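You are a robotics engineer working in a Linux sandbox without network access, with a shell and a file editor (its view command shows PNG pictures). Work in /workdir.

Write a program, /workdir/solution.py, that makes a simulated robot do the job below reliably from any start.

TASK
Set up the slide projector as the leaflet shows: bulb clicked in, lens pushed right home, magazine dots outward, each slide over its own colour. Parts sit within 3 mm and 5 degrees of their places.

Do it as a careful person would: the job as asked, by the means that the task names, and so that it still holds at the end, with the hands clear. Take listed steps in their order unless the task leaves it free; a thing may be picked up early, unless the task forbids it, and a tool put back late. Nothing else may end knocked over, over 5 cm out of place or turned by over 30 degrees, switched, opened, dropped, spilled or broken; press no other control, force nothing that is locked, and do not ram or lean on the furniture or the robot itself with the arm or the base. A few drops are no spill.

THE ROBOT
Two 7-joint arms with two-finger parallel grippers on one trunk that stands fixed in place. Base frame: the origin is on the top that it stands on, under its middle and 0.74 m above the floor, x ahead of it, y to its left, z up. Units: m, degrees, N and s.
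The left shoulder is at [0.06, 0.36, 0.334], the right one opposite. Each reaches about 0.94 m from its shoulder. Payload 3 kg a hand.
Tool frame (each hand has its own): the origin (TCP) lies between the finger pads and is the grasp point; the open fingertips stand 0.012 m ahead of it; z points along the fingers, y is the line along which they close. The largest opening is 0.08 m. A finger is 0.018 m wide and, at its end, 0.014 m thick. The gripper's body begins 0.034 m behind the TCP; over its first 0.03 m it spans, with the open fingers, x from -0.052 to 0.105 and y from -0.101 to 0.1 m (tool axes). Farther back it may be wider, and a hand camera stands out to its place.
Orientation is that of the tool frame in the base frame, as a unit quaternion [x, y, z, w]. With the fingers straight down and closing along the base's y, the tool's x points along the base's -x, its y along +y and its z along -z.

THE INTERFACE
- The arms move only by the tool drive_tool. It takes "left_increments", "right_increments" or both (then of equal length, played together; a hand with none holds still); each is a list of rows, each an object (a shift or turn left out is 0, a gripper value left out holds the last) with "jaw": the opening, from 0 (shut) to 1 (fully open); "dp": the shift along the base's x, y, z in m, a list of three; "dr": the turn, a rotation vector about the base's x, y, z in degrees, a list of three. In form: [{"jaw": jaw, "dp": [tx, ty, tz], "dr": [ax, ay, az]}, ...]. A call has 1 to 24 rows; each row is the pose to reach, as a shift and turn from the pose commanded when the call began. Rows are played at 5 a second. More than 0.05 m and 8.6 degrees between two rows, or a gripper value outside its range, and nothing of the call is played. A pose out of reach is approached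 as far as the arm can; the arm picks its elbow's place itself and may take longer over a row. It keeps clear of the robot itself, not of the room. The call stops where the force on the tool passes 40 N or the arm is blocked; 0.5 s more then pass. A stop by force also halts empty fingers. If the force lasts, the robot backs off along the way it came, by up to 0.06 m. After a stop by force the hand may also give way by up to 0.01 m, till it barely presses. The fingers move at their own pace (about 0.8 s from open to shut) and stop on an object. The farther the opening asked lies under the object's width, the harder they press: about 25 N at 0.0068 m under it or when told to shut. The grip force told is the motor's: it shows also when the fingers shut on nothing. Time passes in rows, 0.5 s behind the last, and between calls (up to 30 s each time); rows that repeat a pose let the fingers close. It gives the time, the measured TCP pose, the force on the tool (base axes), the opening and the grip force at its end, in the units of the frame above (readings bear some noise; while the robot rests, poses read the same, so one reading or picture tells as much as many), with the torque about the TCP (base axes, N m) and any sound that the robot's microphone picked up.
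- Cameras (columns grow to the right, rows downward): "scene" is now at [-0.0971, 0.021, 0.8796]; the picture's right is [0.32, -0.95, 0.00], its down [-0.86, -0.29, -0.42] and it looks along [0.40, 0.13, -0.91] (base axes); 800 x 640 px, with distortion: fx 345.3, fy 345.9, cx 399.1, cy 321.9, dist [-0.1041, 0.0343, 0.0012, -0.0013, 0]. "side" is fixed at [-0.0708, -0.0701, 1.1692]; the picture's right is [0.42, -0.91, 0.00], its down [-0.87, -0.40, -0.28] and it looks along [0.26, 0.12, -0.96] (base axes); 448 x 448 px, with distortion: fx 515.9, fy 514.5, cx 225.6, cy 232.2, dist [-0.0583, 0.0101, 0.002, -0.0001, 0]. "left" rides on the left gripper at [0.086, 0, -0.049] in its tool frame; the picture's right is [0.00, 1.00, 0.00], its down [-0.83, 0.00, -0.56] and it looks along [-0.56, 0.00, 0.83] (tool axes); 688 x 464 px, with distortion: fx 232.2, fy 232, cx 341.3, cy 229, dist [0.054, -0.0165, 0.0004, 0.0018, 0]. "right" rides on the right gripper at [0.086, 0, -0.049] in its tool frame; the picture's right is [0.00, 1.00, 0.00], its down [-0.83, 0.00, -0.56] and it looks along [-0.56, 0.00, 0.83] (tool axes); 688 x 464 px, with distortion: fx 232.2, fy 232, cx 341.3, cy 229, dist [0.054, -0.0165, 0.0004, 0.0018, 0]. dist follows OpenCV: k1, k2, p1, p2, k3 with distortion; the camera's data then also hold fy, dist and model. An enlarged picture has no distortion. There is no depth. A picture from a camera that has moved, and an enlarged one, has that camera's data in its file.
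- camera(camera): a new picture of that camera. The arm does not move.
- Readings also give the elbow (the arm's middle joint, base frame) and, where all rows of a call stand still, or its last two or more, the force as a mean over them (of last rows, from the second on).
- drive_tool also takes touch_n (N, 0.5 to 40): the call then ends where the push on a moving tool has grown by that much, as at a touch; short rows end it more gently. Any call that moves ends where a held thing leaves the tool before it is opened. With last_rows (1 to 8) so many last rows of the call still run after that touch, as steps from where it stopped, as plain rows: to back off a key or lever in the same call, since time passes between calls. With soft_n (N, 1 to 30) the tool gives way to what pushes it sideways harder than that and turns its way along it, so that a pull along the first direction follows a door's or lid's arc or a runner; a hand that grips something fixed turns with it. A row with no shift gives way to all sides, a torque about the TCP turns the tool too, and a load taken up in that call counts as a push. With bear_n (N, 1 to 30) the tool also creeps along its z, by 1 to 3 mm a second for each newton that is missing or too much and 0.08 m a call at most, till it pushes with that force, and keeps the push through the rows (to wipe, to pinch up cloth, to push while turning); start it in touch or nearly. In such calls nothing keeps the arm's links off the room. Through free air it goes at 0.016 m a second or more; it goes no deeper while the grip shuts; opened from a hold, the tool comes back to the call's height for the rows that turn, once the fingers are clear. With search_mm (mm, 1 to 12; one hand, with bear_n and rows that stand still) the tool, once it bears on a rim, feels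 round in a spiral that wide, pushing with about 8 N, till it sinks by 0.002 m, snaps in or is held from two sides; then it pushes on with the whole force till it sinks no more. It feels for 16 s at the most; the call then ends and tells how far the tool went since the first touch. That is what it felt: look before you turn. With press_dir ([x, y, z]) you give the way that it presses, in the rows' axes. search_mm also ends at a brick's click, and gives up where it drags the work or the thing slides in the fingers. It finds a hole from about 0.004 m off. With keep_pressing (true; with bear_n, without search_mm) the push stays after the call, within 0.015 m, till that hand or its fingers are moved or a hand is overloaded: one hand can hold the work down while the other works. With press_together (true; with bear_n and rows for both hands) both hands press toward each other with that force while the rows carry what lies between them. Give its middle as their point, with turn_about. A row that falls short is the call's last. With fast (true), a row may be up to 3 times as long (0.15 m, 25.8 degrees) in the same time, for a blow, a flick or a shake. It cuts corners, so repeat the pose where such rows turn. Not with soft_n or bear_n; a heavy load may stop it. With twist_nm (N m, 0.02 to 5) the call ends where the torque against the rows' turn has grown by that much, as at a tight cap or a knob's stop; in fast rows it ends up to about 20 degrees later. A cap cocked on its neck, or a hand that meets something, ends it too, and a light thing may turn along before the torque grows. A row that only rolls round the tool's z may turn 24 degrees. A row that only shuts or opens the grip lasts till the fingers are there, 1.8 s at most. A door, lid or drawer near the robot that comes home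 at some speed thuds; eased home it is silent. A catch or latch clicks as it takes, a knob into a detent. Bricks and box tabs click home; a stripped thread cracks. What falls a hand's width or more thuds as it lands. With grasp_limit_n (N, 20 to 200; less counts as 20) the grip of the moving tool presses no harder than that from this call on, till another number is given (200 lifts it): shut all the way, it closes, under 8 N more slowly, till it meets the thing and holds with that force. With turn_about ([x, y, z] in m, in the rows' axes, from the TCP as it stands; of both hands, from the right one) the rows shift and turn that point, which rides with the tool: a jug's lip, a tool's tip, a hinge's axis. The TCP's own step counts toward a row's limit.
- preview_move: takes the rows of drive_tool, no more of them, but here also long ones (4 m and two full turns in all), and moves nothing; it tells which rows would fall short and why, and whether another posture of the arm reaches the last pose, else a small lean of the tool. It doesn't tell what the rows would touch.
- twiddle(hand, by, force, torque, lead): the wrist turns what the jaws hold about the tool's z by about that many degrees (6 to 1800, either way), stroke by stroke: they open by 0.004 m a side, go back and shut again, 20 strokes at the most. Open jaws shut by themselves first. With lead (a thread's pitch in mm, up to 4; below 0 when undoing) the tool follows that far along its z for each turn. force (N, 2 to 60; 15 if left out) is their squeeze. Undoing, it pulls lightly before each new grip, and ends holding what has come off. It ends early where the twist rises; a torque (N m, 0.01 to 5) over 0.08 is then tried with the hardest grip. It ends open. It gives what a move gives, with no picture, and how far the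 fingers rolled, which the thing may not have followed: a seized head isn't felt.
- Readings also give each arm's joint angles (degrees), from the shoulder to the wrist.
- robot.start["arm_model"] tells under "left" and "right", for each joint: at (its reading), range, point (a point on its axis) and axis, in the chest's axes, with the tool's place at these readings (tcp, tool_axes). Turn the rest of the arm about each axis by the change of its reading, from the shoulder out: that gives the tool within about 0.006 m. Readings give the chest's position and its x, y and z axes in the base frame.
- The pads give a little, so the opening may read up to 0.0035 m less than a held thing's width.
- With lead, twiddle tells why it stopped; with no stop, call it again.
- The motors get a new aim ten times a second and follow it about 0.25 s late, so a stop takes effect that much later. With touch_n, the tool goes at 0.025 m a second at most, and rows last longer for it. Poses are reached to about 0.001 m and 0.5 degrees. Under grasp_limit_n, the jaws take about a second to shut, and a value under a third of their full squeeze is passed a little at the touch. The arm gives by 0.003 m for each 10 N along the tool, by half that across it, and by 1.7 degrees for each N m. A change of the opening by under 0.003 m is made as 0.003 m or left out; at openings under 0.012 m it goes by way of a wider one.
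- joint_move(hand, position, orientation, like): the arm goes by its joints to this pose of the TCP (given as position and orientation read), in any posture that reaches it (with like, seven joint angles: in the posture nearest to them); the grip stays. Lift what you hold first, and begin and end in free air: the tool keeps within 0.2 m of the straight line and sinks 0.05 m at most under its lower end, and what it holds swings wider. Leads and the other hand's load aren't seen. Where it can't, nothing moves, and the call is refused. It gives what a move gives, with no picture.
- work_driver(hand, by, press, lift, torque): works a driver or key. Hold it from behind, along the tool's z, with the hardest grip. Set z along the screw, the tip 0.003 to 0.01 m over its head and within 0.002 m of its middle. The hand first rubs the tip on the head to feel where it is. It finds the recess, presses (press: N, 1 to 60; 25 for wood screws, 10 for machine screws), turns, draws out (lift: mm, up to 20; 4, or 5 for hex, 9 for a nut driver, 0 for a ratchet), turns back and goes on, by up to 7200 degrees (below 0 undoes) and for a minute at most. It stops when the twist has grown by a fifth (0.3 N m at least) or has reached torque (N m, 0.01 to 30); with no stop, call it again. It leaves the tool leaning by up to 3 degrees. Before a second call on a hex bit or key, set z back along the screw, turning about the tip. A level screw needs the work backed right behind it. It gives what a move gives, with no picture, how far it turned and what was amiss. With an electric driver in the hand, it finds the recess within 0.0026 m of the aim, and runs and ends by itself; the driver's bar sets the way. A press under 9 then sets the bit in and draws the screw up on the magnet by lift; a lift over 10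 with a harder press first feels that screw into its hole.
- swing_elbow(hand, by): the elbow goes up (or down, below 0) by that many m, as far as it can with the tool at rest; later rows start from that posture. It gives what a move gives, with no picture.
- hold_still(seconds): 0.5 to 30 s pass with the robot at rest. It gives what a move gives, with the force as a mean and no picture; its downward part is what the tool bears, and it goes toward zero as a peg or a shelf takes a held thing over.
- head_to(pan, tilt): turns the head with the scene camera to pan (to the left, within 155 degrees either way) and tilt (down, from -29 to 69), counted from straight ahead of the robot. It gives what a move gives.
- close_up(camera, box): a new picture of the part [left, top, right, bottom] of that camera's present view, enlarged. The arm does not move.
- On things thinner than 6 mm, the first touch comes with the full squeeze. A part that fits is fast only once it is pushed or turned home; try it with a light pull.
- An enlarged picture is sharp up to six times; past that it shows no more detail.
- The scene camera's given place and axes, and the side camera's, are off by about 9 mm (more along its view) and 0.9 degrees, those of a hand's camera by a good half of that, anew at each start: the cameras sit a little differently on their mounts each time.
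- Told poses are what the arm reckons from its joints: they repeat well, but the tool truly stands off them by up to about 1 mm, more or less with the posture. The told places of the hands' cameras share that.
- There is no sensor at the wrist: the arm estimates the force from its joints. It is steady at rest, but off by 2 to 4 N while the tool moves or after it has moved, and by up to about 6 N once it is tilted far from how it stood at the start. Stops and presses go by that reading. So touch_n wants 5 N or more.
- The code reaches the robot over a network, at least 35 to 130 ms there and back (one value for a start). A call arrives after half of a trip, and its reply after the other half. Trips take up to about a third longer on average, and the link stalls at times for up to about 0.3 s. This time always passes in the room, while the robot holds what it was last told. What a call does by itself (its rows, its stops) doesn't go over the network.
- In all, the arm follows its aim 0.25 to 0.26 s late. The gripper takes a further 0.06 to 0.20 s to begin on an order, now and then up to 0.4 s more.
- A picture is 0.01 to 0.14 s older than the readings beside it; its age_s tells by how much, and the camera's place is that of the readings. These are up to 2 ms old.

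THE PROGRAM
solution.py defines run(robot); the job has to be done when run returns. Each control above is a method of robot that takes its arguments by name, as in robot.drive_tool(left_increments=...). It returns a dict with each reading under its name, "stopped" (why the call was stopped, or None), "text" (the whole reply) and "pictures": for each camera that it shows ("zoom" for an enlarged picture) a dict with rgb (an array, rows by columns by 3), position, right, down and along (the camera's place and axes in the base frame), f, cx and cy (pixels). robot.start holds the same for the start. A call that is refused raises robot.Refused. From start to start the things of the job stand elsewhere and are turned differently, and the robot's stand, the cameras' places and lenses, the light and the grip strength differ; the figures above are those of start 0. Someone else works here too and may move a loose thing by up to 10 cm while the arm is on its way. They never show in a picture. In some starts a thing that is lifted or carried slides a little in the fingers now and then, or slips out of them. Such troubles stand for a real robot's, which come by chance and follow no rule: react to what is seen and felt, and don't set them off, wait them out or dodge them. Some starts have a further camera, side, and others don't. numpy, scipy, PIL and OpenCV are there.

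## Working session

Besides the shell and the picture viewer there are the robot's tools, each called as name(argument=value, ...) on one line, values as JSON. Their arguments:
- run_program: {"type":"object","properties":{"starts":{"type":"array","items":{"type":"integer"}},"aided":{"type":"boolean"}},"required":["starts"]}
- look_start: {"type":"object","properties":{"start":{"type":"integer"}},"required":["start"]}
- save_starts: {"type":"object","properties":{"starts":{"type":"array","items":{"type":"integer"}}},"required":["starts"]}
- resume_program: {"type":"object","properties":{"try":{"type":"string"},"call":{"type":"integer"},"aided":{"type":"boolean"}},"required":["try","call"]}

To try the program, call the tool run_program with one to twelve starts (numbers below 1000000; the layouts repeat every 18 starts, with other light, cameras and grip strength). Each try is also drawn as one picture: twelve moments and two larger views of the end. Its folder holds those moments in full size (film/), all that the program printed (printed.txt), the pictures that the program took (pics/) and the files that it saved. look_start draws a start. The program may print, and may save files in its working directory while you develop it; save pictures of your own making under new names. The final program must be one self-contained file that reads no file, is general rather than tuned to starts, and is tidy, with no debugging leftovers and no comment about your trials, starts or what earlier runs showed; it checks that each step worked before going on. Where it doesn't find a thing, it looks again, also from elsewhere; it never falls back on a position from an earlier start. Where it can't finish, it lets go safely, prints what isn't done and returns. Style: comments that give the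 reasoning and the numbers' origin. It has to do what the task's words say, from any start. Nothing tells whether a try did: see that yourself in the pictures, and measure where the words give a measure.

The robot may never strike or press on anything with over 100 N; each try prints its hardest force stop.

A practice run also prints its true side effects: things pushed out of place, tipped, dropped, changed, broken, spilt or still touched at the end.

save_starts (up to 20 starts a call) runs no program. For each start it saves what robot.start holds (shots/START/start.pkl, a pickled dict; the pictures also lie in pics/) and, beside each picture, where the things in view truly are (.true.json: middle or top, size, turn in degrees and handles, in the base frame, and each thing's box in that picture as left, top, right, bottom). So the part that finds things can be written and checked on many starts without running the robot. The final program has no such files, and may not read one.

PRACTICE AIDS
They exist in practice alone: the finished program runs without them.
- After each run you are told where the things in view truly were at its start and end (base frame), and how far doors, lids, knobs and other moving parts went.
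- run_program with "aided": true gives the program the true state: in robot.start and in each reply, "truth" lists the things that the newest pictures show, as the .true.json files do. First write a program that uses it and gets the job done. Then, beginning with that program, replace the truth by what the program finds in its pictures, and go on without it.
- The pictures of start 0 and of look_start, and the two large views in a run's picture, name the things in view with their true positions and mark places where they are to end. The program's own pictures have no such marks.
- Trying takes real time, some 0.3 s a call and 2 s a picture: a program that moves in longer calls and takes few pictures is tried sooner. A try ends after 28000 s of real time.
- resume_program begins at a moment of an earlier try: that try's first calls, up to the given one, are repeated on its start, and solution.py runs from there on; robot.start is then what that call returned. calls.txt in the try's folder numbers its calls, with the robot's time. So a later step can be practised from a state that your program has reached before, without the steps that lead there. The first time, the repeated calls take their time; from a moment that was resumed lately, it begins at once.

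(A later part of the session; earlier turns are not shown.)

```bash
cd /workdir && cat src/room.py src/rig.py; cat devtail.py
```

```text
# ---------------------------------------------------------------- what may collide
def box(x0, x1, y0, y1, z0, z1):
    """A box from its limits in mm, as (pose, half sizes in m)."""
    low, high = np.array([x0, y0, z0]) / 1000, np.array([x1, y1, z1]) / 1000
    return pose((low + high) / 2), np.abs(high - low) / 2


def placed(T, boxes):
    return [(T @ B, half) for B, half in boxes]


def stacked(boxes):
    return np.array([B for B, _ in boxes]), np.array([half for _, half in boxes])


def chain(*balls):
    """Balls (x, y, z, radius in mm) strung 35 mm apart at most along the given ones."""
    balls = np.array(balls, float)
    out = [balls[:1]]
    for a, b in zip(balls, balls[1:]):
        n = int(np.ceil(np.linalg.norm(b[:3] - a[:3]) / 35))
        out.append(a + np.arange(1, n + 1)[:, None] / n * (b - a))
    return np.vstack(out) / 1000


# The arm's hull, link by link in the frames of link_frames, measured in pictures of the arm.
LINK_BALLS = [chain((0, 0, -170, 58), (0, -25, -85, 60), (0, -72, 0, 60), (0, -5, 0, 58)),
              chain((0, 0, 72, 60), (0, -85, 25, 60), (0, -170, 0, 58)),
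              chain((0, 0, -115, 58), (10, 10, -60, 60), (82, 55, 0, 58), (82, 0, 0, 56)),
              chain((0, 0, 55, 58), (-72, 60, 10, 60), (-82, 110, 0, 58)),
              chain((0, 0, -245, 58), (0, 12, -195, 58), (0, 72, -130, 36), (0, 88, -60, 36), (0, 76, 0, 54)),
              chain((0, 0, 5, 54), (88, 28, 0, 54), (88, -15, 0, 48)),
              chain((0, 0, 72, 47))]
BALLS = np.vstack(LINK_BALLS)
BALL_LINK = np.concatenate([np.full(len(b), i) for i, b in enumerate(LINK_BALLS)])
# What stands still of the robot: the arms' feet, and the head's pole with its plate.
FRAME_BALLS = np.vstack([chain((0, 0, 0, 72), (0, 0, 50, 66), (0, 0, 141, 56)) + np.append(foot, 0) for foot in FOOT.values()]
                        + [chain((0, 0, 15, 58)), chain((-12, 0, 100, 28), (-150, 0, 950, 34))])
FOOT_BOXES = [box(-154, 0, -66, 66, 0, 14), box(-130, 10, -64, 64, 0, 75), box(-110, 0, -48, 48, 0, 110)] + [
    part for side in (1, -1) for part in placed(turn("z", side * 11), [box(-125, 20, 0, side * 93.5, 0, 14),
                                                                        box(0, 32, 0, side * 82, 0, 14)])]
FRAME_BOXES = [part for foot in FOOT.values() for part in placed(pose(foot), FOOT_BOXES)] + [box(-130, 72, -30, 30, 40, 105)]
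# The arms' own control keeps a hand, but not its fingers, out of a column about each foot, as preview_move tells.
# The hand's body and rear block have to stay 12 mm farther out than its camera. The columns are set 5 mm too
# slim here, since narrow ways are avoided anyway and the control itself is asked before each approach.
KEEP_OUT = np.vstack([chain((65, 354, 30, 82), (65, 354, 190, 82)), chain((65, -360, 30, 88), (65, -360, 190, 88))])
# Body, rear block, camera, its bracket and the wrist's handle, in the tool frame.
HAND_BOXES = [box(-22, 22, -102, 102, -112, -34), box(-53, -22, -46, 46, -86, -44), box(72, 106, -15, 15, -82, -41),
              box(22, 80, -8, 8, -102, -64), box(-30, 30, -95, 95, -148, -112)]


def room_boxes(near, far):
    """The room about a table with these corners: the wall 55 mm behind it, and the neighbours' tables and things."""
    return [box(far[0] * 1000 + 45, 2000, -2000, 2000, -500, 2000), box(-1000, 1000, far[1] * 1000 + 250, 2000, -500, 220),
            box(-1000, 1000, near[1] * 1000 - 250, -2000, -500, 220)]


def hand_boxes(width):
    """The hand with its fingers at this opening (m); a finger's shank bends outward behind the pad."""
    w = width * 500
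    return HAND_BOXES + [box(-x, x, s * (w + y0), s * (w + y1), z0, z1) for s in (1, -1) for x, y0, y1, z0, z1
                         in ((9, 0, 14.4, -6, 12), (9.5, 8, 21, -15, -6), (10.5, 10, 27, -34, -15))]


def arm_balls(frames):
    """Centres of the hull's balls, (n, balls, 3)."""
    F = frames[:, BALL_LINK]
    return np.einsum("nbij,bj->nbi", F[..., :3, :3], BALLS[:, :3]) + F[..., :3, 3]


def ball_gap(centres, radii, others):
    """Least gap between moving balls (n, b, 3) and balls (x, y, z, r), which are fixed or move too."""
    others = np.broadcast_to(others, (len(centres),) + others.shape[-2:])
    d2 = ((centres ** 2).sum(-1)[:, :, None] + (others[..., :3] ** 2).sum(-1)[:, None]
          - 2 * centres @ others[..., :3].transpose(0, 2, 1))
    return (np.sqrt(np.maximum(d2, 0)) - radii[:, None] - others[:, None, :, 3]).min((1, 2))


def ball_box_gap(centres, radii, frames, halves):
    """Least gap between balls (n or 1, b, 3) and boxes (n or 1, k, 4, 4)."""
    local = (centres[:, None] - frames[:, :, None, :3, 3]) @ frames[:, :, :3, :3]
    out = np.abs(local) - halves[:, None]
    depth = np.minimum(np.maximum(np.maximum(out[..., 0], out[..., 1]), out[..., 2]), 0)
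    out = np.maximum(out, 0)
    return (np.sqrt(np.einsum("nkbi,nkbi->nkb", out, out)) + depth - radii).min((1, 2))


def box_gap(moving, moving_halves, fixed, fixed_halves, enough=0.06):
    """Least gap between moving boxes (n, k, 4, 4) and fixed ones, by separating axes, told up to `enough`."""
    offset = np.einsum("mji,nkmj->nkmi", fixed[:, :3, :3], moving[:, :, None, :3, 3] - fixed[:, :3, 3])
    rough = (np.linalg.norm(np.maximum(np.abs(offset) - fixed_halves, 0), axis=-1)
             - np.linalg.norm(moving_halves, axis=1)[:, None])
    n, k, m = np.nonzero(rough < enough)
    gap = np.full(len(moving), enough)
    if len(n):
        t, a, b = offset[n, k, m], fixed_halves[m], moving_halves[k]
        C = fixed[m, :3, :3].transpose(0, 2, 1) @ moving[n, k, :3, :3]
        A = np.abs(C)
        best = np.maximum((np.abs(t) - a - np.einsum("pij,pj->pi", A, b)).max(1),
                          (np.abs(np.einsum("pi,pij->pj", t, C)) - b - np.einsum("pi,pij->pj", a, A)).max(1))
        i1, i2 = [1, 2, 0], [2, 0, 1]
        across = (np.abs(t[:, i2, None] * C[:, i1] - t[:, i1, None] * C[:, i2])
                  - a[:, i1, None] * A[:, i2] - a[:, i2, None] * A[:, i1]
                  - b[:, None, i1] * A[:, :, i2] - b[:, None, i2] * A[:, :, i1])
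        length = np.sqrt(np.maximum(1 - C ** 2, 1e-9))
        best = np.maximum(best, np.where(length > 0.1, across / length, -1).max((1, 2)))
        np.minimum.at(gap, n, best)
    return gap


def corners(boxes):
    """The eight corners of each box, in one list."""
    return np.vstack([apply(T, SIGNS * half) for T, half in boxes])


class Space:
    """The room, the robot's frame and the resting arm, as one moving arm meets them."""

    def __init__(self, hand, boxes, other_angles, other_boxes):
        self.hand = hand
        self.room = stacked(FRAME_BOXES + list(boxes))
        frames = link_frames(OTHER[hand], other_angles)
        self.fixed = np.vstack([FRAME_BALLS, np.column_stack([arm_balls(frames)[0], BALLS[:, 3]])])
        self.other_tool = stacked(placed(frames[0, 7], other_boxes))

    def tool_gap(self, tools, hull):
        """Gap to the room's things, and height over the table, of the hand's boxes at tool poses (n, 4, 4)."""
        boxes, halves = stacked(hull)
        boxes = tools[:, None] @ boxes
        low = (boxes[..., 2, 3] - (np.abs(boxes[..., 2, :3]) * halves).sum(-1)).min(1)
        gap = np.minimum(box_gap(boxes, halves, *self.room),
                         ball_box_gap(FRAME_BALLS[None, :, :3], FRAME_BALLS[:, 3], boxes, halves))
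        for some, more in ((np.s_[:2], 0.012), (np.s_[2:len(HAND_BOXES)], 0)):
            gap = np.minimum(gap, ball_box_gap(KEEP_OUT[None, :, :3], KEEP_OUT[:, 3] + more, boxes[:, some], halves[some]))
        return gap, low

    def link_gaps(self, angles, hull):
        """Gap of the links to the room, and of the arm and hand to the robot's two arms."""
        frames = link_frames(self.hand, angles)
        centres, radii = arm_balls(frames), BALLS[:, 3]
        boxes, halves = stacked(hull)
        boxes = frames[:, 7, None] @ boxes
        far, inner, fore = BALL_LINK >= 2, BALL_LINK <= 3, BALL_LINK == 4
        outer = np.arange(len(BALLS)) >= np.argmax(fore) + 3  # the forearm's root always lies near the upper arm
        room = np.minimum(ball_box_gap(centres[:, far], radii[far], self.room[0][None], self.room[1]),
                          (centres[:, far, 2] - radii[far]).min(1))
        own = np.concatenate([centres, np.broadcast_to(radii[:, None], centres.shape[:2] + (1,))], -1)
        other = self.fixed[len(FRAME_BALLS):]
        robot = np.min([ball_gap(centres[:, far], radii[far], self.fixed),
                        ball_gap(centres[:, outer], radii[outer], own[:, BALL_LINK <= 1]),
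                        ball_box_gap(centres[:, far], radii[far], self.other_tool[0][None], self.other_tool[1]),
                        ball_box_gap(other[None, :, :3], other[:, 3], boxes, halves),
                        ball_box_gap(centres[:, inner], radii[inner], boxes, halves),
                        # The hand's corner may come near the forearm beside it; the joints' ranges allow for that.
                        ball_box_gap(centres[:, fore], radii[fore], boxes, halves) + 0.015], 0)
        return room, robot

    def gaps(self, angles, hull):
        """For each posture the least gap to the room and to the robot."""
        room, robot = self.link_gaps(angles, hull)
        tools = link_frames(self.hand, angles)[:, 7]
        boxes, halves = stacked(hull)
        fence = np.minimum(tools[:, 0, 3] + 0.12, 0.78 - tools[:, 2, 3])  # behind the table and up by the head, nothing has been seen
        return np.array([np.min([room, fence, *self.tool_gap(tools, hull)], 0),
                         np.minimum(robot, box_gap(tools[:, None] @ boxes, halves, *self.other_tool))])

    def best_posture(self, ways, hull, near=None, limit=np.inf):
        """The cheapest of several ways for the tool, and the posture to begin it in: (cost, index, angles).

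        A way is (cost, tool poses). A posture costs for its twist, for joints near their limits and for narrow
        gaps, all along the way. The index is None if no way costs less than the limit.
        """
        found = []
        for index, (cost, poses) in enumerate(ways):
            start = postures(self.hand, poses[-1]) if cost < limit else []
            if not len(start):
                continue
            line = [start[np.argsort(strain(start))[:40:2]]]
            for T in poses[-2::-1]:
                ahead = follow(self.hand, line[-1], T)
                line = [q[np.isfinite(ahead[:, 0])] for q in line + [ahead]]
                if not len(line[0]):
                    break
            line = np.stack(line[::-1], 1)
            costs = cost + strain(line).max(1) + (np.abs(np.diff(line, axis=1)).max((1, 2), initial=0) / 50) ** 2
            if near is not None:
                costs += np.abs(line[:, 0] - near).max(1) / 150
            found += [(c, index, q) for c, q in zip(costs, line) if c < limit]
        found.sort(key=lambda entry: entry[0])
        best = (limit, None, None)
        for first in range(0, min(len(found), 240), 12):
            batch = [entry for entry in found[first:first + 12] if entry[0] < best[0]]
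            if not batch:
                break
            gaps = np.array(self.link_gaps(np.vstack([line[[0, -1]] for _, _, line in batch]), hull))
            for (cost, index, line), (room, robot) in zip(batch, gaps.reshape(2, -1, 2).min(2).T):
                cost += narrowness(room, 0.012, 0.05) + narrowness(robot, 0.013, 0.045)
                if cost < best[0]:
                    best = (cost, index, line[0])
        return best

    def route(self, start, goal, hull):
        """Corners of a way in joint space that keeps clear (less so only near an end that isn't), or None."""
        ends = np.array([start, goal])
        end_gaps = self.gaps(ends, hull)

        def free(a, b):
            line = a + np.linspace(0, 1, int(np.abs(b - a).max() / 3) + 2)[:, None] * (b - a)
            # From each end's own gap, the demand grows by half a millimetre for each degree travelled.
            away = np.abs(line[:, None] - ends).max(-1) * 0.0005
            need = np.minimum((end_gaps[:, None] - 0.002 + away).min(-1), [[0.03], [0.02]])
            return all((self.gaps(line[i], hull) >= need[:, i]).all() for i in (np.s_[::-5], np.s_[:]))

        def shortened(way):
            kept, i = [], 0
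            while i < len(way) - 1:
                i = next(j for j in range(len(way) - 1, i, -1) if j == i + 1 or free(way[i], way[j]))
                kept.append(way[i])
            return kept

        if free(start, goal):
            return [goal]
        # Grow a tree from each end. Their first branches go straight up, which mostly does it.
        trees = [([start], [-1]), ([goal], [-1])]
        for nodes, parents in trees:
            for _ in range(3):
                above = follow(self.hand, nodes[-1], shift(z=0.06) @ tool_pose(self.hand, nodes[-1]))[0]
                if ((above > LOW + 3) & (above < HIGH - 3)).all() and free(nodes[-1], above):
                    parents.append(len(nodes) - 1)
                    nodes.append(above)
        pairs = sorted(itertools.product(range(len(trees[0][0])), range(len(trees[1][0]))), key=sum)[1:]
        for attempt in range(800):
            if not pairs:
                side = attempt % 2
                (nodes, parents), (far_nodes, _) = trees[side], trees[1 - side]
                centre = start + CHANCE.random() * (goal - start)
                aim = centre + CHANCE.random() * (EASY - centre) + CHANCE.normal(size=7) * (15 + attempt * 0.1)
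                aim = np.clip(aim, LOW + 6, HIGH - 6)
                i = int(np.argmin(np.linalg.norm(np.array(nodes) - aim, axis=1)))
                new = nodes[i] + (aim - nodes[i]) * min(1, CHANCE.uniform(15, 60) / np.abs(aim - nodes[i]).max())
                if not free(nodes[i], new):
                    continue
                nodes.append(new)
                parents.append(i)
                j = int(np.argmin(np.linalg.norm(np.array(far_nodes) - new, axis=1)))
                pairs = [(j, len(nodes) - 1) if side else (len(nodes) - 1, j)]
            pair = pairs.pop(0)
            if free(trees[0][0][pair[0]], trees[1][0][pair[1]]):
                halves = []
                for (nodes, parents), i in zip(trees, pair):
                    halves.append([nodes[i]])
                    while parents[i] >= 0:
                        i = parents[i]
                        halves[-1].append(nodes[i])
                return shortened(halves[0][::-1] + halves[1])
        return None


EASY = np.array([0, -15, 0, 125, 0, 70, -45.0])  # elbow up, wrist straight, the last joint in mid range


def strain(angles):
    """What a posture costs: its twist from the easy one, and joints within 25 degrees of a limit."""
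    margin = np.minimum(angles - LOW, HIGH - angles) - [0, 15, 0, 4, 0, 0, 0]  # it won't fold back tighter than this
    cost = (((angles - EASY) / [110, 120, 70, 200, 70, 150, 300]) ** 2 + (np.maximum(25 - margin, 0) / 13) ** 2).sum(-1)
< truncated lines 268-326 >
...oses."""
        reply = self.robot.preview_move(**{hand + "_increments": self.rows(self.tool(hand), poses)})
        return not reply.get(hand + " hand would fall short")

    def glide(self, hand, goals, step=0.02, **options):
        """Move the tool straight through these poses, `step` m a row. Gives why it didn't get there, or None."""
        way = [self.tool(hand)]
        for goal in goals:
            start = way[-1]
            distance, angle = apart(start, goal)
            n = max(1, int(np.ceil(max(distance / step, angle / 4))))
            way += [between(start, goal, (i + 1) / n) for i in range(n)]
        for first in range(0, len(way) - 1, 24):
            reply = self.do("drive_tool", **{hand + "_increments": self.rows(way[first], way[first + 1:first + 25])}, **options)
            trouble = reply["stopped"] or next((reply[key] for key in reply if "out of reach" in key), None)
            if trouble:
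                return trouble
        return None

    def bend(self, hand, angles):
        T = tool_pose(hand, angles)
        return self.do("joint_move", hand=hand, position=T[:3, 3].tolist(), like=angles.tolist(),
                       orientation=Rotation.from_matrix(T[:3, :3]).as_quat().tolist())["stopped"]

    def swing(self, hand, goal):
        """Go to a posture by the joints, in steps short enough to leave the arm no other way."""
        start = self.angles(hand)
        n = max(1, int(np.ceil(np.abs(goal - start).max() / 60)))
        for i in range(n):
            line = start + (goal - start) * np.linspace(i, i + 1, 13)[:, None] / n
            try:
                trouble = self.bend(hand, line[-1])
            except Setback:
                # Close to the robot itself, rows still go where a move by the joints is refused.
                trouble = self.glide(hand, link_frames(hand, line[1:])[:, 7])
            if trouble and ("force" in trouble or "blocked" in trouble):
                self.bend(hand, line[0])  # it mustn't stay leaning on what it met
            if trouble:
                raise Setback(f"the {hand} arm didn't get there: {trouble}")

    def zoom(self, camera, T, points):
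        """An enlarged picture of these points by a camera that stands at T."""
        lens = self.lens[camera]
        local = apply(inv(T), points)
        local[:, 2] = np.maximum(local[:, 2], 0.3 * np.linalg.norm(local, axis=1))
        size = np.array(np.shape(lens["rgb"])[1::-1])
        pixels = np.clip(local[:, :2] / local[:, 2:] * lens["f"] + [lens["cx"], lens["cy"]], 0, size)
        # Past six times there is no more detail.
        half = size / 2 * np.clip((np.ptp(pixels, axis=0) / size).max() * 1.06, 1 / 6, 1)
        middle = np.clip((pixels.min(0) + pixels.max(0)) / 2, half, size - half)
        limits = np.round([*(middle - half), *(middle + half)]).astype(int).tolist()
        return self.do("close_up", camera=camera, box=limits)["pictures"]["zoom"]

    def camera_pose(self, camera):
        """A hand camera's place follows from the tool's reading, which is truer than its told place."""
        return self.tool(camera) @ self.mount[camera] if camera in OTHER else self.head @ self.mount[camera]

    def framed(self, camera, picture):
        """The picture with its camera's place, and with the parts of the robot that may be in the way."""
        shot = Shot(picture, self.camera_pose(camera))
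        for hand in OTHER:
            boxes = hand_boxes(self.width(hand))[len(HAND_BOXES) if hand == camera else 0:]
            shot.boxes += [(T, half + 0.001) for T, half in placed(self.tool(hand), boxes)]
            balls = np.column_stack([arm_balls(link_frames(hand, self.angles(hand)))[0], BALLS[:, 3]])
            shot.balls = np.vstack([shot.balls, balls[BALL_LINK < (4 if hand == camera else 7)]])
        shot.balls = np.vstack([shot.balls, FRAME_BALLS[FRAME_BALLS[:, 2] < 0.7]])
        return shot

    def shot(self, camera, points):
        """An enlarged picture of these points."""
        self.rest()
        return self.framed(camera, self.zoom(camera, self.camera_pose(camera), points))

    def align(self, camera, shape, pictures, T, passes):
        """Find how a camera really sits, from where it shows a part of the robot whose pose is T.

        Each pass has a spread, a reach and a blur. The error is largest along the view, so the fit starts anew
        from farther and nearer until it finds over half of the edges; a false fit finds a third at most.
        """
        told = inv(T) @ self.camera_pose(camera)
        shots = [Shot(picture, told) for picture in pictures]
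        rng = np.random.default_rng(0)
        for attempt in range(30):
            seems = told @ pose(rng.normal(size=3) * passes[0][0][:3] * (attempt > 0)) @ inv(told)
            for spread, reach, blur in passes:
                seems, found, _ = fit(shape, seems, shots, spread, reach, axes=seems @ told, blur=blur)
            if found > 0.55:
                self.mount[camera] = self.mount[camera] @ inv(told) @ inv(seems) @ told
                return True
        return False

    def calibrate(self, hand):
        """Align a hand's camera by the open fingers. It is off by some 5 mm and half a degree."""
        self.rest()
        tool, w = self.tool(hand), self.width(hand) * 500
        pictures = [self.zoom(hand, self.camera_pose(hand), apply(tool, corners([box(-10, 10, side * (w - 6), side * (w + 30), -24, 18)])))
                    for side in (1, -1)]
        return self.align(hand, fingers_shape(w / 500), pictures, tool,
                          [([0.004, 0.004, 0.008, 0.4, 0.4, 0.4], 0.009, 0.00025), ([0.002] * 3 + [0.3] * 3, 0.0008, 0.0001)])

    def overview(self):
        """The table from the head, at about a pixel for a millimetre, pieced together from four enlarged pictures."""
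        self.rest()
        f, size = 900, np.array([1600, 1000])
        whole = np.zeros((size[1], size[0], 3), np.uint8)
        for side in itertools.product((-1, 1), repeat=2):
            rays = np.array([[0, 0, 1], [*(size * side / 2 / f), 1]]) - np.append(side, 0) * [[0.02], [0]]
            picture = self.zoom("scene", np.eye(4), rays)
            k = f / picture["f"]
            warp = np.array([[k, 0, size[0] / 2 - k * picture["cx"]], [0, k, size[1] / 2 - k * picture["cy"]]])
            cv2.warpAffine(np.asarray(picture["rgb"]), warp, tuple(size), whole, borderMode=cv2.BORDER_TRANSPARENT)
        self.head = told_pose(picture)
        picture = {"rgb": whole, "f": f, "cx": size[0] / 2, "cy": size[1] / 2}
        if not self.head_aligned:
            # The head's camera is off by some 9 mm and 0.9 degrees; the arms' feet put that right.
            self.head_aligned = self.align("scene", feet_shape(), [picture], np.eye(4), [
                ([0.008, 0.008, 0.009] + [0.55] * 3, 0.025, 0.0007), ([0.003] * 3 + [0.3] * 3, 0.006, 0.0007)])
        return self.framed("scene", picture)


# ================================================================ development harness
import pickle, time, sys, re
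np.set_printoptions(precision=3, suppress=True, linewidth=200)
NAMES = {'slide projector': 'projector', 'condenser lens': 'condenser', 'lamp house cover': 'cover', 'projection lens': 'lens', 'slide magazine': 'magazine', 'projector bulb': 'bulb'}
import builtins
LOG = open('log.txt', 'w')
def print(*a):
    builtins.print(*a, file=LOG, flush=True)
    if str(a[0]).startswith(('Setback', 'Not done', 'The proj')): builtins.print(*a)
COUNT = [0]; T0 = time.time()
def overlay(shot, shape, T, screens):
    im = np.ascontiguousarray(shot.rgb[..., ::-1])
    m = Marks(shape, T, shot, 0.001, screens, most=5000)
    if len(m.index):
        for p, a in zip(m.pixels, m.agreement(np.zeros(len(m.index)), 0.0005).max(1)):
            cv2.circle(im, tuple((p * 16).astype(int)), 16, (0, 255, 0) if a > 0.4 else (0, 0, 255), -1, cv2.LINE_AA, 4)
    return im
def truth_pose(t, bulb_yaw=0):
    n = NAMES.get(t['name'], t['name']); c = np.array(t['centre']); T = pose(c) @ turn('z', t['yaw'])
    if n == 'bulb': return n, pose(c) @ turn('z', bulb_yaw) @ turn('y', 90) if t['tilt'] > 45 else pose(c)
    if n == 'lens': return n, T @ turn('y', 90)
    if n in ('condenser', 'heat filter') or n.endswith(' slide'): return n, T
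    return n, T @ shift(z=-t['size'][2] / 2)
_measure = Scout.measure
def measure(self, shot, part, spread, reach, axes=None, blur=0.00025, seeds=range(6)):
    who = sys._getframe(1).f_code.co_name
    r = _measure(self, shot, part, spread, reach, axes, blur, seeds)
    if who == 'confirm' and (r.share < 0.15 or shows(part, r, True)): return r
    if who != 'fitted': record(self, shot, part, self.where(part), r, spread, reach, axes, who)
    return r
_climb = Scout.climb
def climb(self, shot, part, starts, spread, reach, blur, worth, rounds, axes=None):
    r = _climb(self, shot, part, starts, spread, reach, blur, worth, rounds, axes)
    if r[0] > 0 and (shot.size[0] < 1000 or part.last is not None) and r[1].found > 0.3: record(self, shot, part, starts[0], r[1], spread, reach, axes, 'climb%d w%.3f' % (rounds, r[0]))
    return r
Scout.climb = climb
def record(self, shot, part, T0, r, spread, reach, axes, who):
    T, found, share = r
    screens = self.screens(T0[:3, 3], part)
    COUNT[0] += 1
    name = 'f%03d_%s' % (COUNT[0], part.name.replace(' ', '_'))
    cv2.imwrite(name + '.jpg', overlay(shot, part.shape, T, screens))
    pickle.dump(dict(jpg=cv2.imencode('.jpg', shot.rgb, [1, 96])[1], f=shot.f, centre=shot.centre, pose=shot.pose, boxes=shot.boxes, balls=shot.balls, T0=T0, T=T, spread=spread, reach=reach, screens=screens, axes=axes, part=part.name, who=who, found=found, share=share), open(name + '.pkl', 'wb'))
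    A = pose(T0[:3, 3]) if axes is None else axes
    D = inv(A) @ T @ inv(T0) @ A
    tr = [truth_pose(t)[1][:3, 3] for t in self.rig.read.get('truth', []) if NAMES.get(t['name'], t['name']) == part.name]
    print('   ', name, who, 'found %.2f share %.2f' % (found, share), 'moved', (D[:3, 3] * 1000).round(1), Rotation.from_matrix(D[:3, :3]).as_rotvec(degrees=True).round(1), 'vs truth' if tr else '', ((T[:3, 3] - tr[0]) * 1000).round(1) if tr else '')
Scout.measure = measure
_do = Rig.do
SKIP = re.compile(r'^(hardest press|left_|right_|chest|head pan|time:|stops so far|(left|right) joints allow)')
CALLS = [0]
def do(self, control, **a):
    try: r = _do(self, control, **a)
    except Setback as e:
        print('      > REFUSED', control, str(e)[:150]); raise
    if control == 'joint_move' and np.abs(self.angles(a['hand']) - a['like']).max() > 8: print('      > unlike', (self.angles(a['hand']) - a['like']).round())
    if control not in ('close_up', 'preview_move'):
        for l in r.get('text', '').split('\n'):
            if l and not SKIP.match(l):
                print('      >', control, '%.1f' % r.get('time', 0), l.replace('the force on the tool changed by as much as was asked', 'TOUCH').replace("; the commanded pose now lies on the row's line, as far along as the tool got", '')[:200])
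    return r
Rig.do = do
def show(x):
    if isinstance(x, Part): return x.name
    if isinstance(x, Visit): return 'visit %.1f %s' % (x.cost, x.angles.round() if x.poses else '')
    if isinstance(x, Grip): return 'grip w%.0f c%.1f' % (x.width * 1000, x.cost)
    if isinstance(x, (str, bool, np.bool_)) or x is None: return str(x)
    if isinstance(x, float): return '%.3g' % x
    if isinstance(x, tuple): return ' '.join(map(show, x))
    return ''
def trace(cls, name, before=True, after=None):
    f = getattr(cls, name)
    def g(self, *a, **k):
        rig = getattr(self, 'rig', self)
        if before: print('==' if name == 'install' else ' ', name, show(a), 't %.0f real %.0f' % (rig.read['time'], time.time() - T0))
        r = f(self, *a, **k)
        if after: print('  ', name, '->', after(self, r, *a))
        return r
    setattr(cls, name, g)
def surveyed(self, r):
    tr = dict(truth_pose(t) for t in self.rig.read.get('truth', []) if 'yaw' in t)
    return '; '.join('%s %s%s' % (p.name, (self.where(p)[:3, 3] * 1000).round().astype(int), ' d%.0f' % (1000 * apart(self.where(p), tr[p.name])[0]) if p.name in tr else '') for p in self.known() if p.holder is None)
LAST = [None]
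def keep(self, r):
    s = r; name = 'o%03d' % COUNT[0]
    pickle.dump(dict(jpg=cv2.imencode('.jpg', s.rgb, [1, 96])[1], f=s.f, centre=s.centre, pose=s.pose, boxes=s.boxes, balls=s.balls, truth=self.read.get('truth')), open(name + '.pkl', 'wb'))
    cv2.imwrite(name + '.jpg', np.ascontiguousarray(s.rgb[..., ::-1]))
    return self.head_aligned
for n in 'install put_in set_down hand_over clear_way recover inspect look_out show_side'.split(): trace(Job, n)
trace(Job, 'survey', True, surveyed)
trace(Rig, 'overview', False, keep)
for n in 'plan_pick read_dots'.split(): trace(Job, n, False, lambda s, r, *a: show(a[:1]) + ' ' + show(r))
trace(Rig, 'calibrate', False, lambda s, r, h: '%s %s %s' % (h, r, (s.mount[h][:3, 3] * 1000).round(1)))
trace(Job, 'grasp', False, lambda s, r, h, *a: 'width %.1f' % (s.rig.width(h) * 1000))
trace(Job, 'push_home', False, lambda s, r, h, p, l, f: '%s off %s force %s' % (r, ((inv(s.where(p.home))[:3, :3] @ (s.rig.tool(h) - s.entry_poses(p, l, p.T)[-1])[:3, 3]) * 1000).round(1), s.rig.read[h + '_force']))
def dumpstate(job, name):
    def ref(h): return h.name if isinstance(h, Part) else h
    parts = {n: dict(T=p.T, holder=ref(p.holder), grip=tuple(p.grip) if p.grip else None, gi=([g is p.grip for g in p.grips + p.spare] + [True]).index(True), level=p.level, sure=p.sure, fast=p.fast, last=p.last, decoys=p.decoys, seat=p.seat) for n, p in job.kit.items()}
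    read = {k: v for k, v in job.rig.read.items() if k != 'pictures'}
    pickle.dump(dict(parts=parts, walls=job.walls, racks={p.name: b for p, b in job.racks.items()}, bare=job.bare, failures=job.failures, area=job.area, table=job.table, read=read, mount=job.rig.mount, head=job.rig.head), open(name, 'wb'))
JOB = [None]; _init = Job.__init__
def init(self, rig): _init(self, rig); JOB[0] = self
Job.__init__ = init
def sinit(self, *a):
    Exception.__init__(self, *a)
    if JOB[0]: dumpstate(JOB[0], 's%03d.pkl' % COUNT[0])
Setback.__init__ = sinit
_end = Job.end_shows
def end_shows(self, plate):
    pic = self.picture; box_ = []
    self.picture = lambda *a: box_.append(pic(*a)) or box_[-1]
    r = _end(self, plate); del self.picture
    shot, T = box_[0], self.where(plate)
    tips = apply(T, SIGNS * plate.boxes[0][1] * [0, 1, 1]); tip = tips[np.argmin(shot.project(tips)[:, 1])]
    beyond = unit(np.cross(shot.pose[:3, 0], tip - shot.eye)); along = np.arange(-0.005, 0.004, 0.0002)
    shown = shot.sample(shot.channels, shot.project(tip + along[:, None] * beyond)); d = np.linalg.norm((shown - shown[:5].mean(0)) * [0.4, 1, 1], axis=1)
    record(self, shot, plate, T, Sighting(T, 0, 0), None, None, None, 'end %s at %.1f max %.2f' % (r, 1000 * along[np.argmax(d > 0.25)], d.max()))
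    return r
Job.end_shows = end_shows
```

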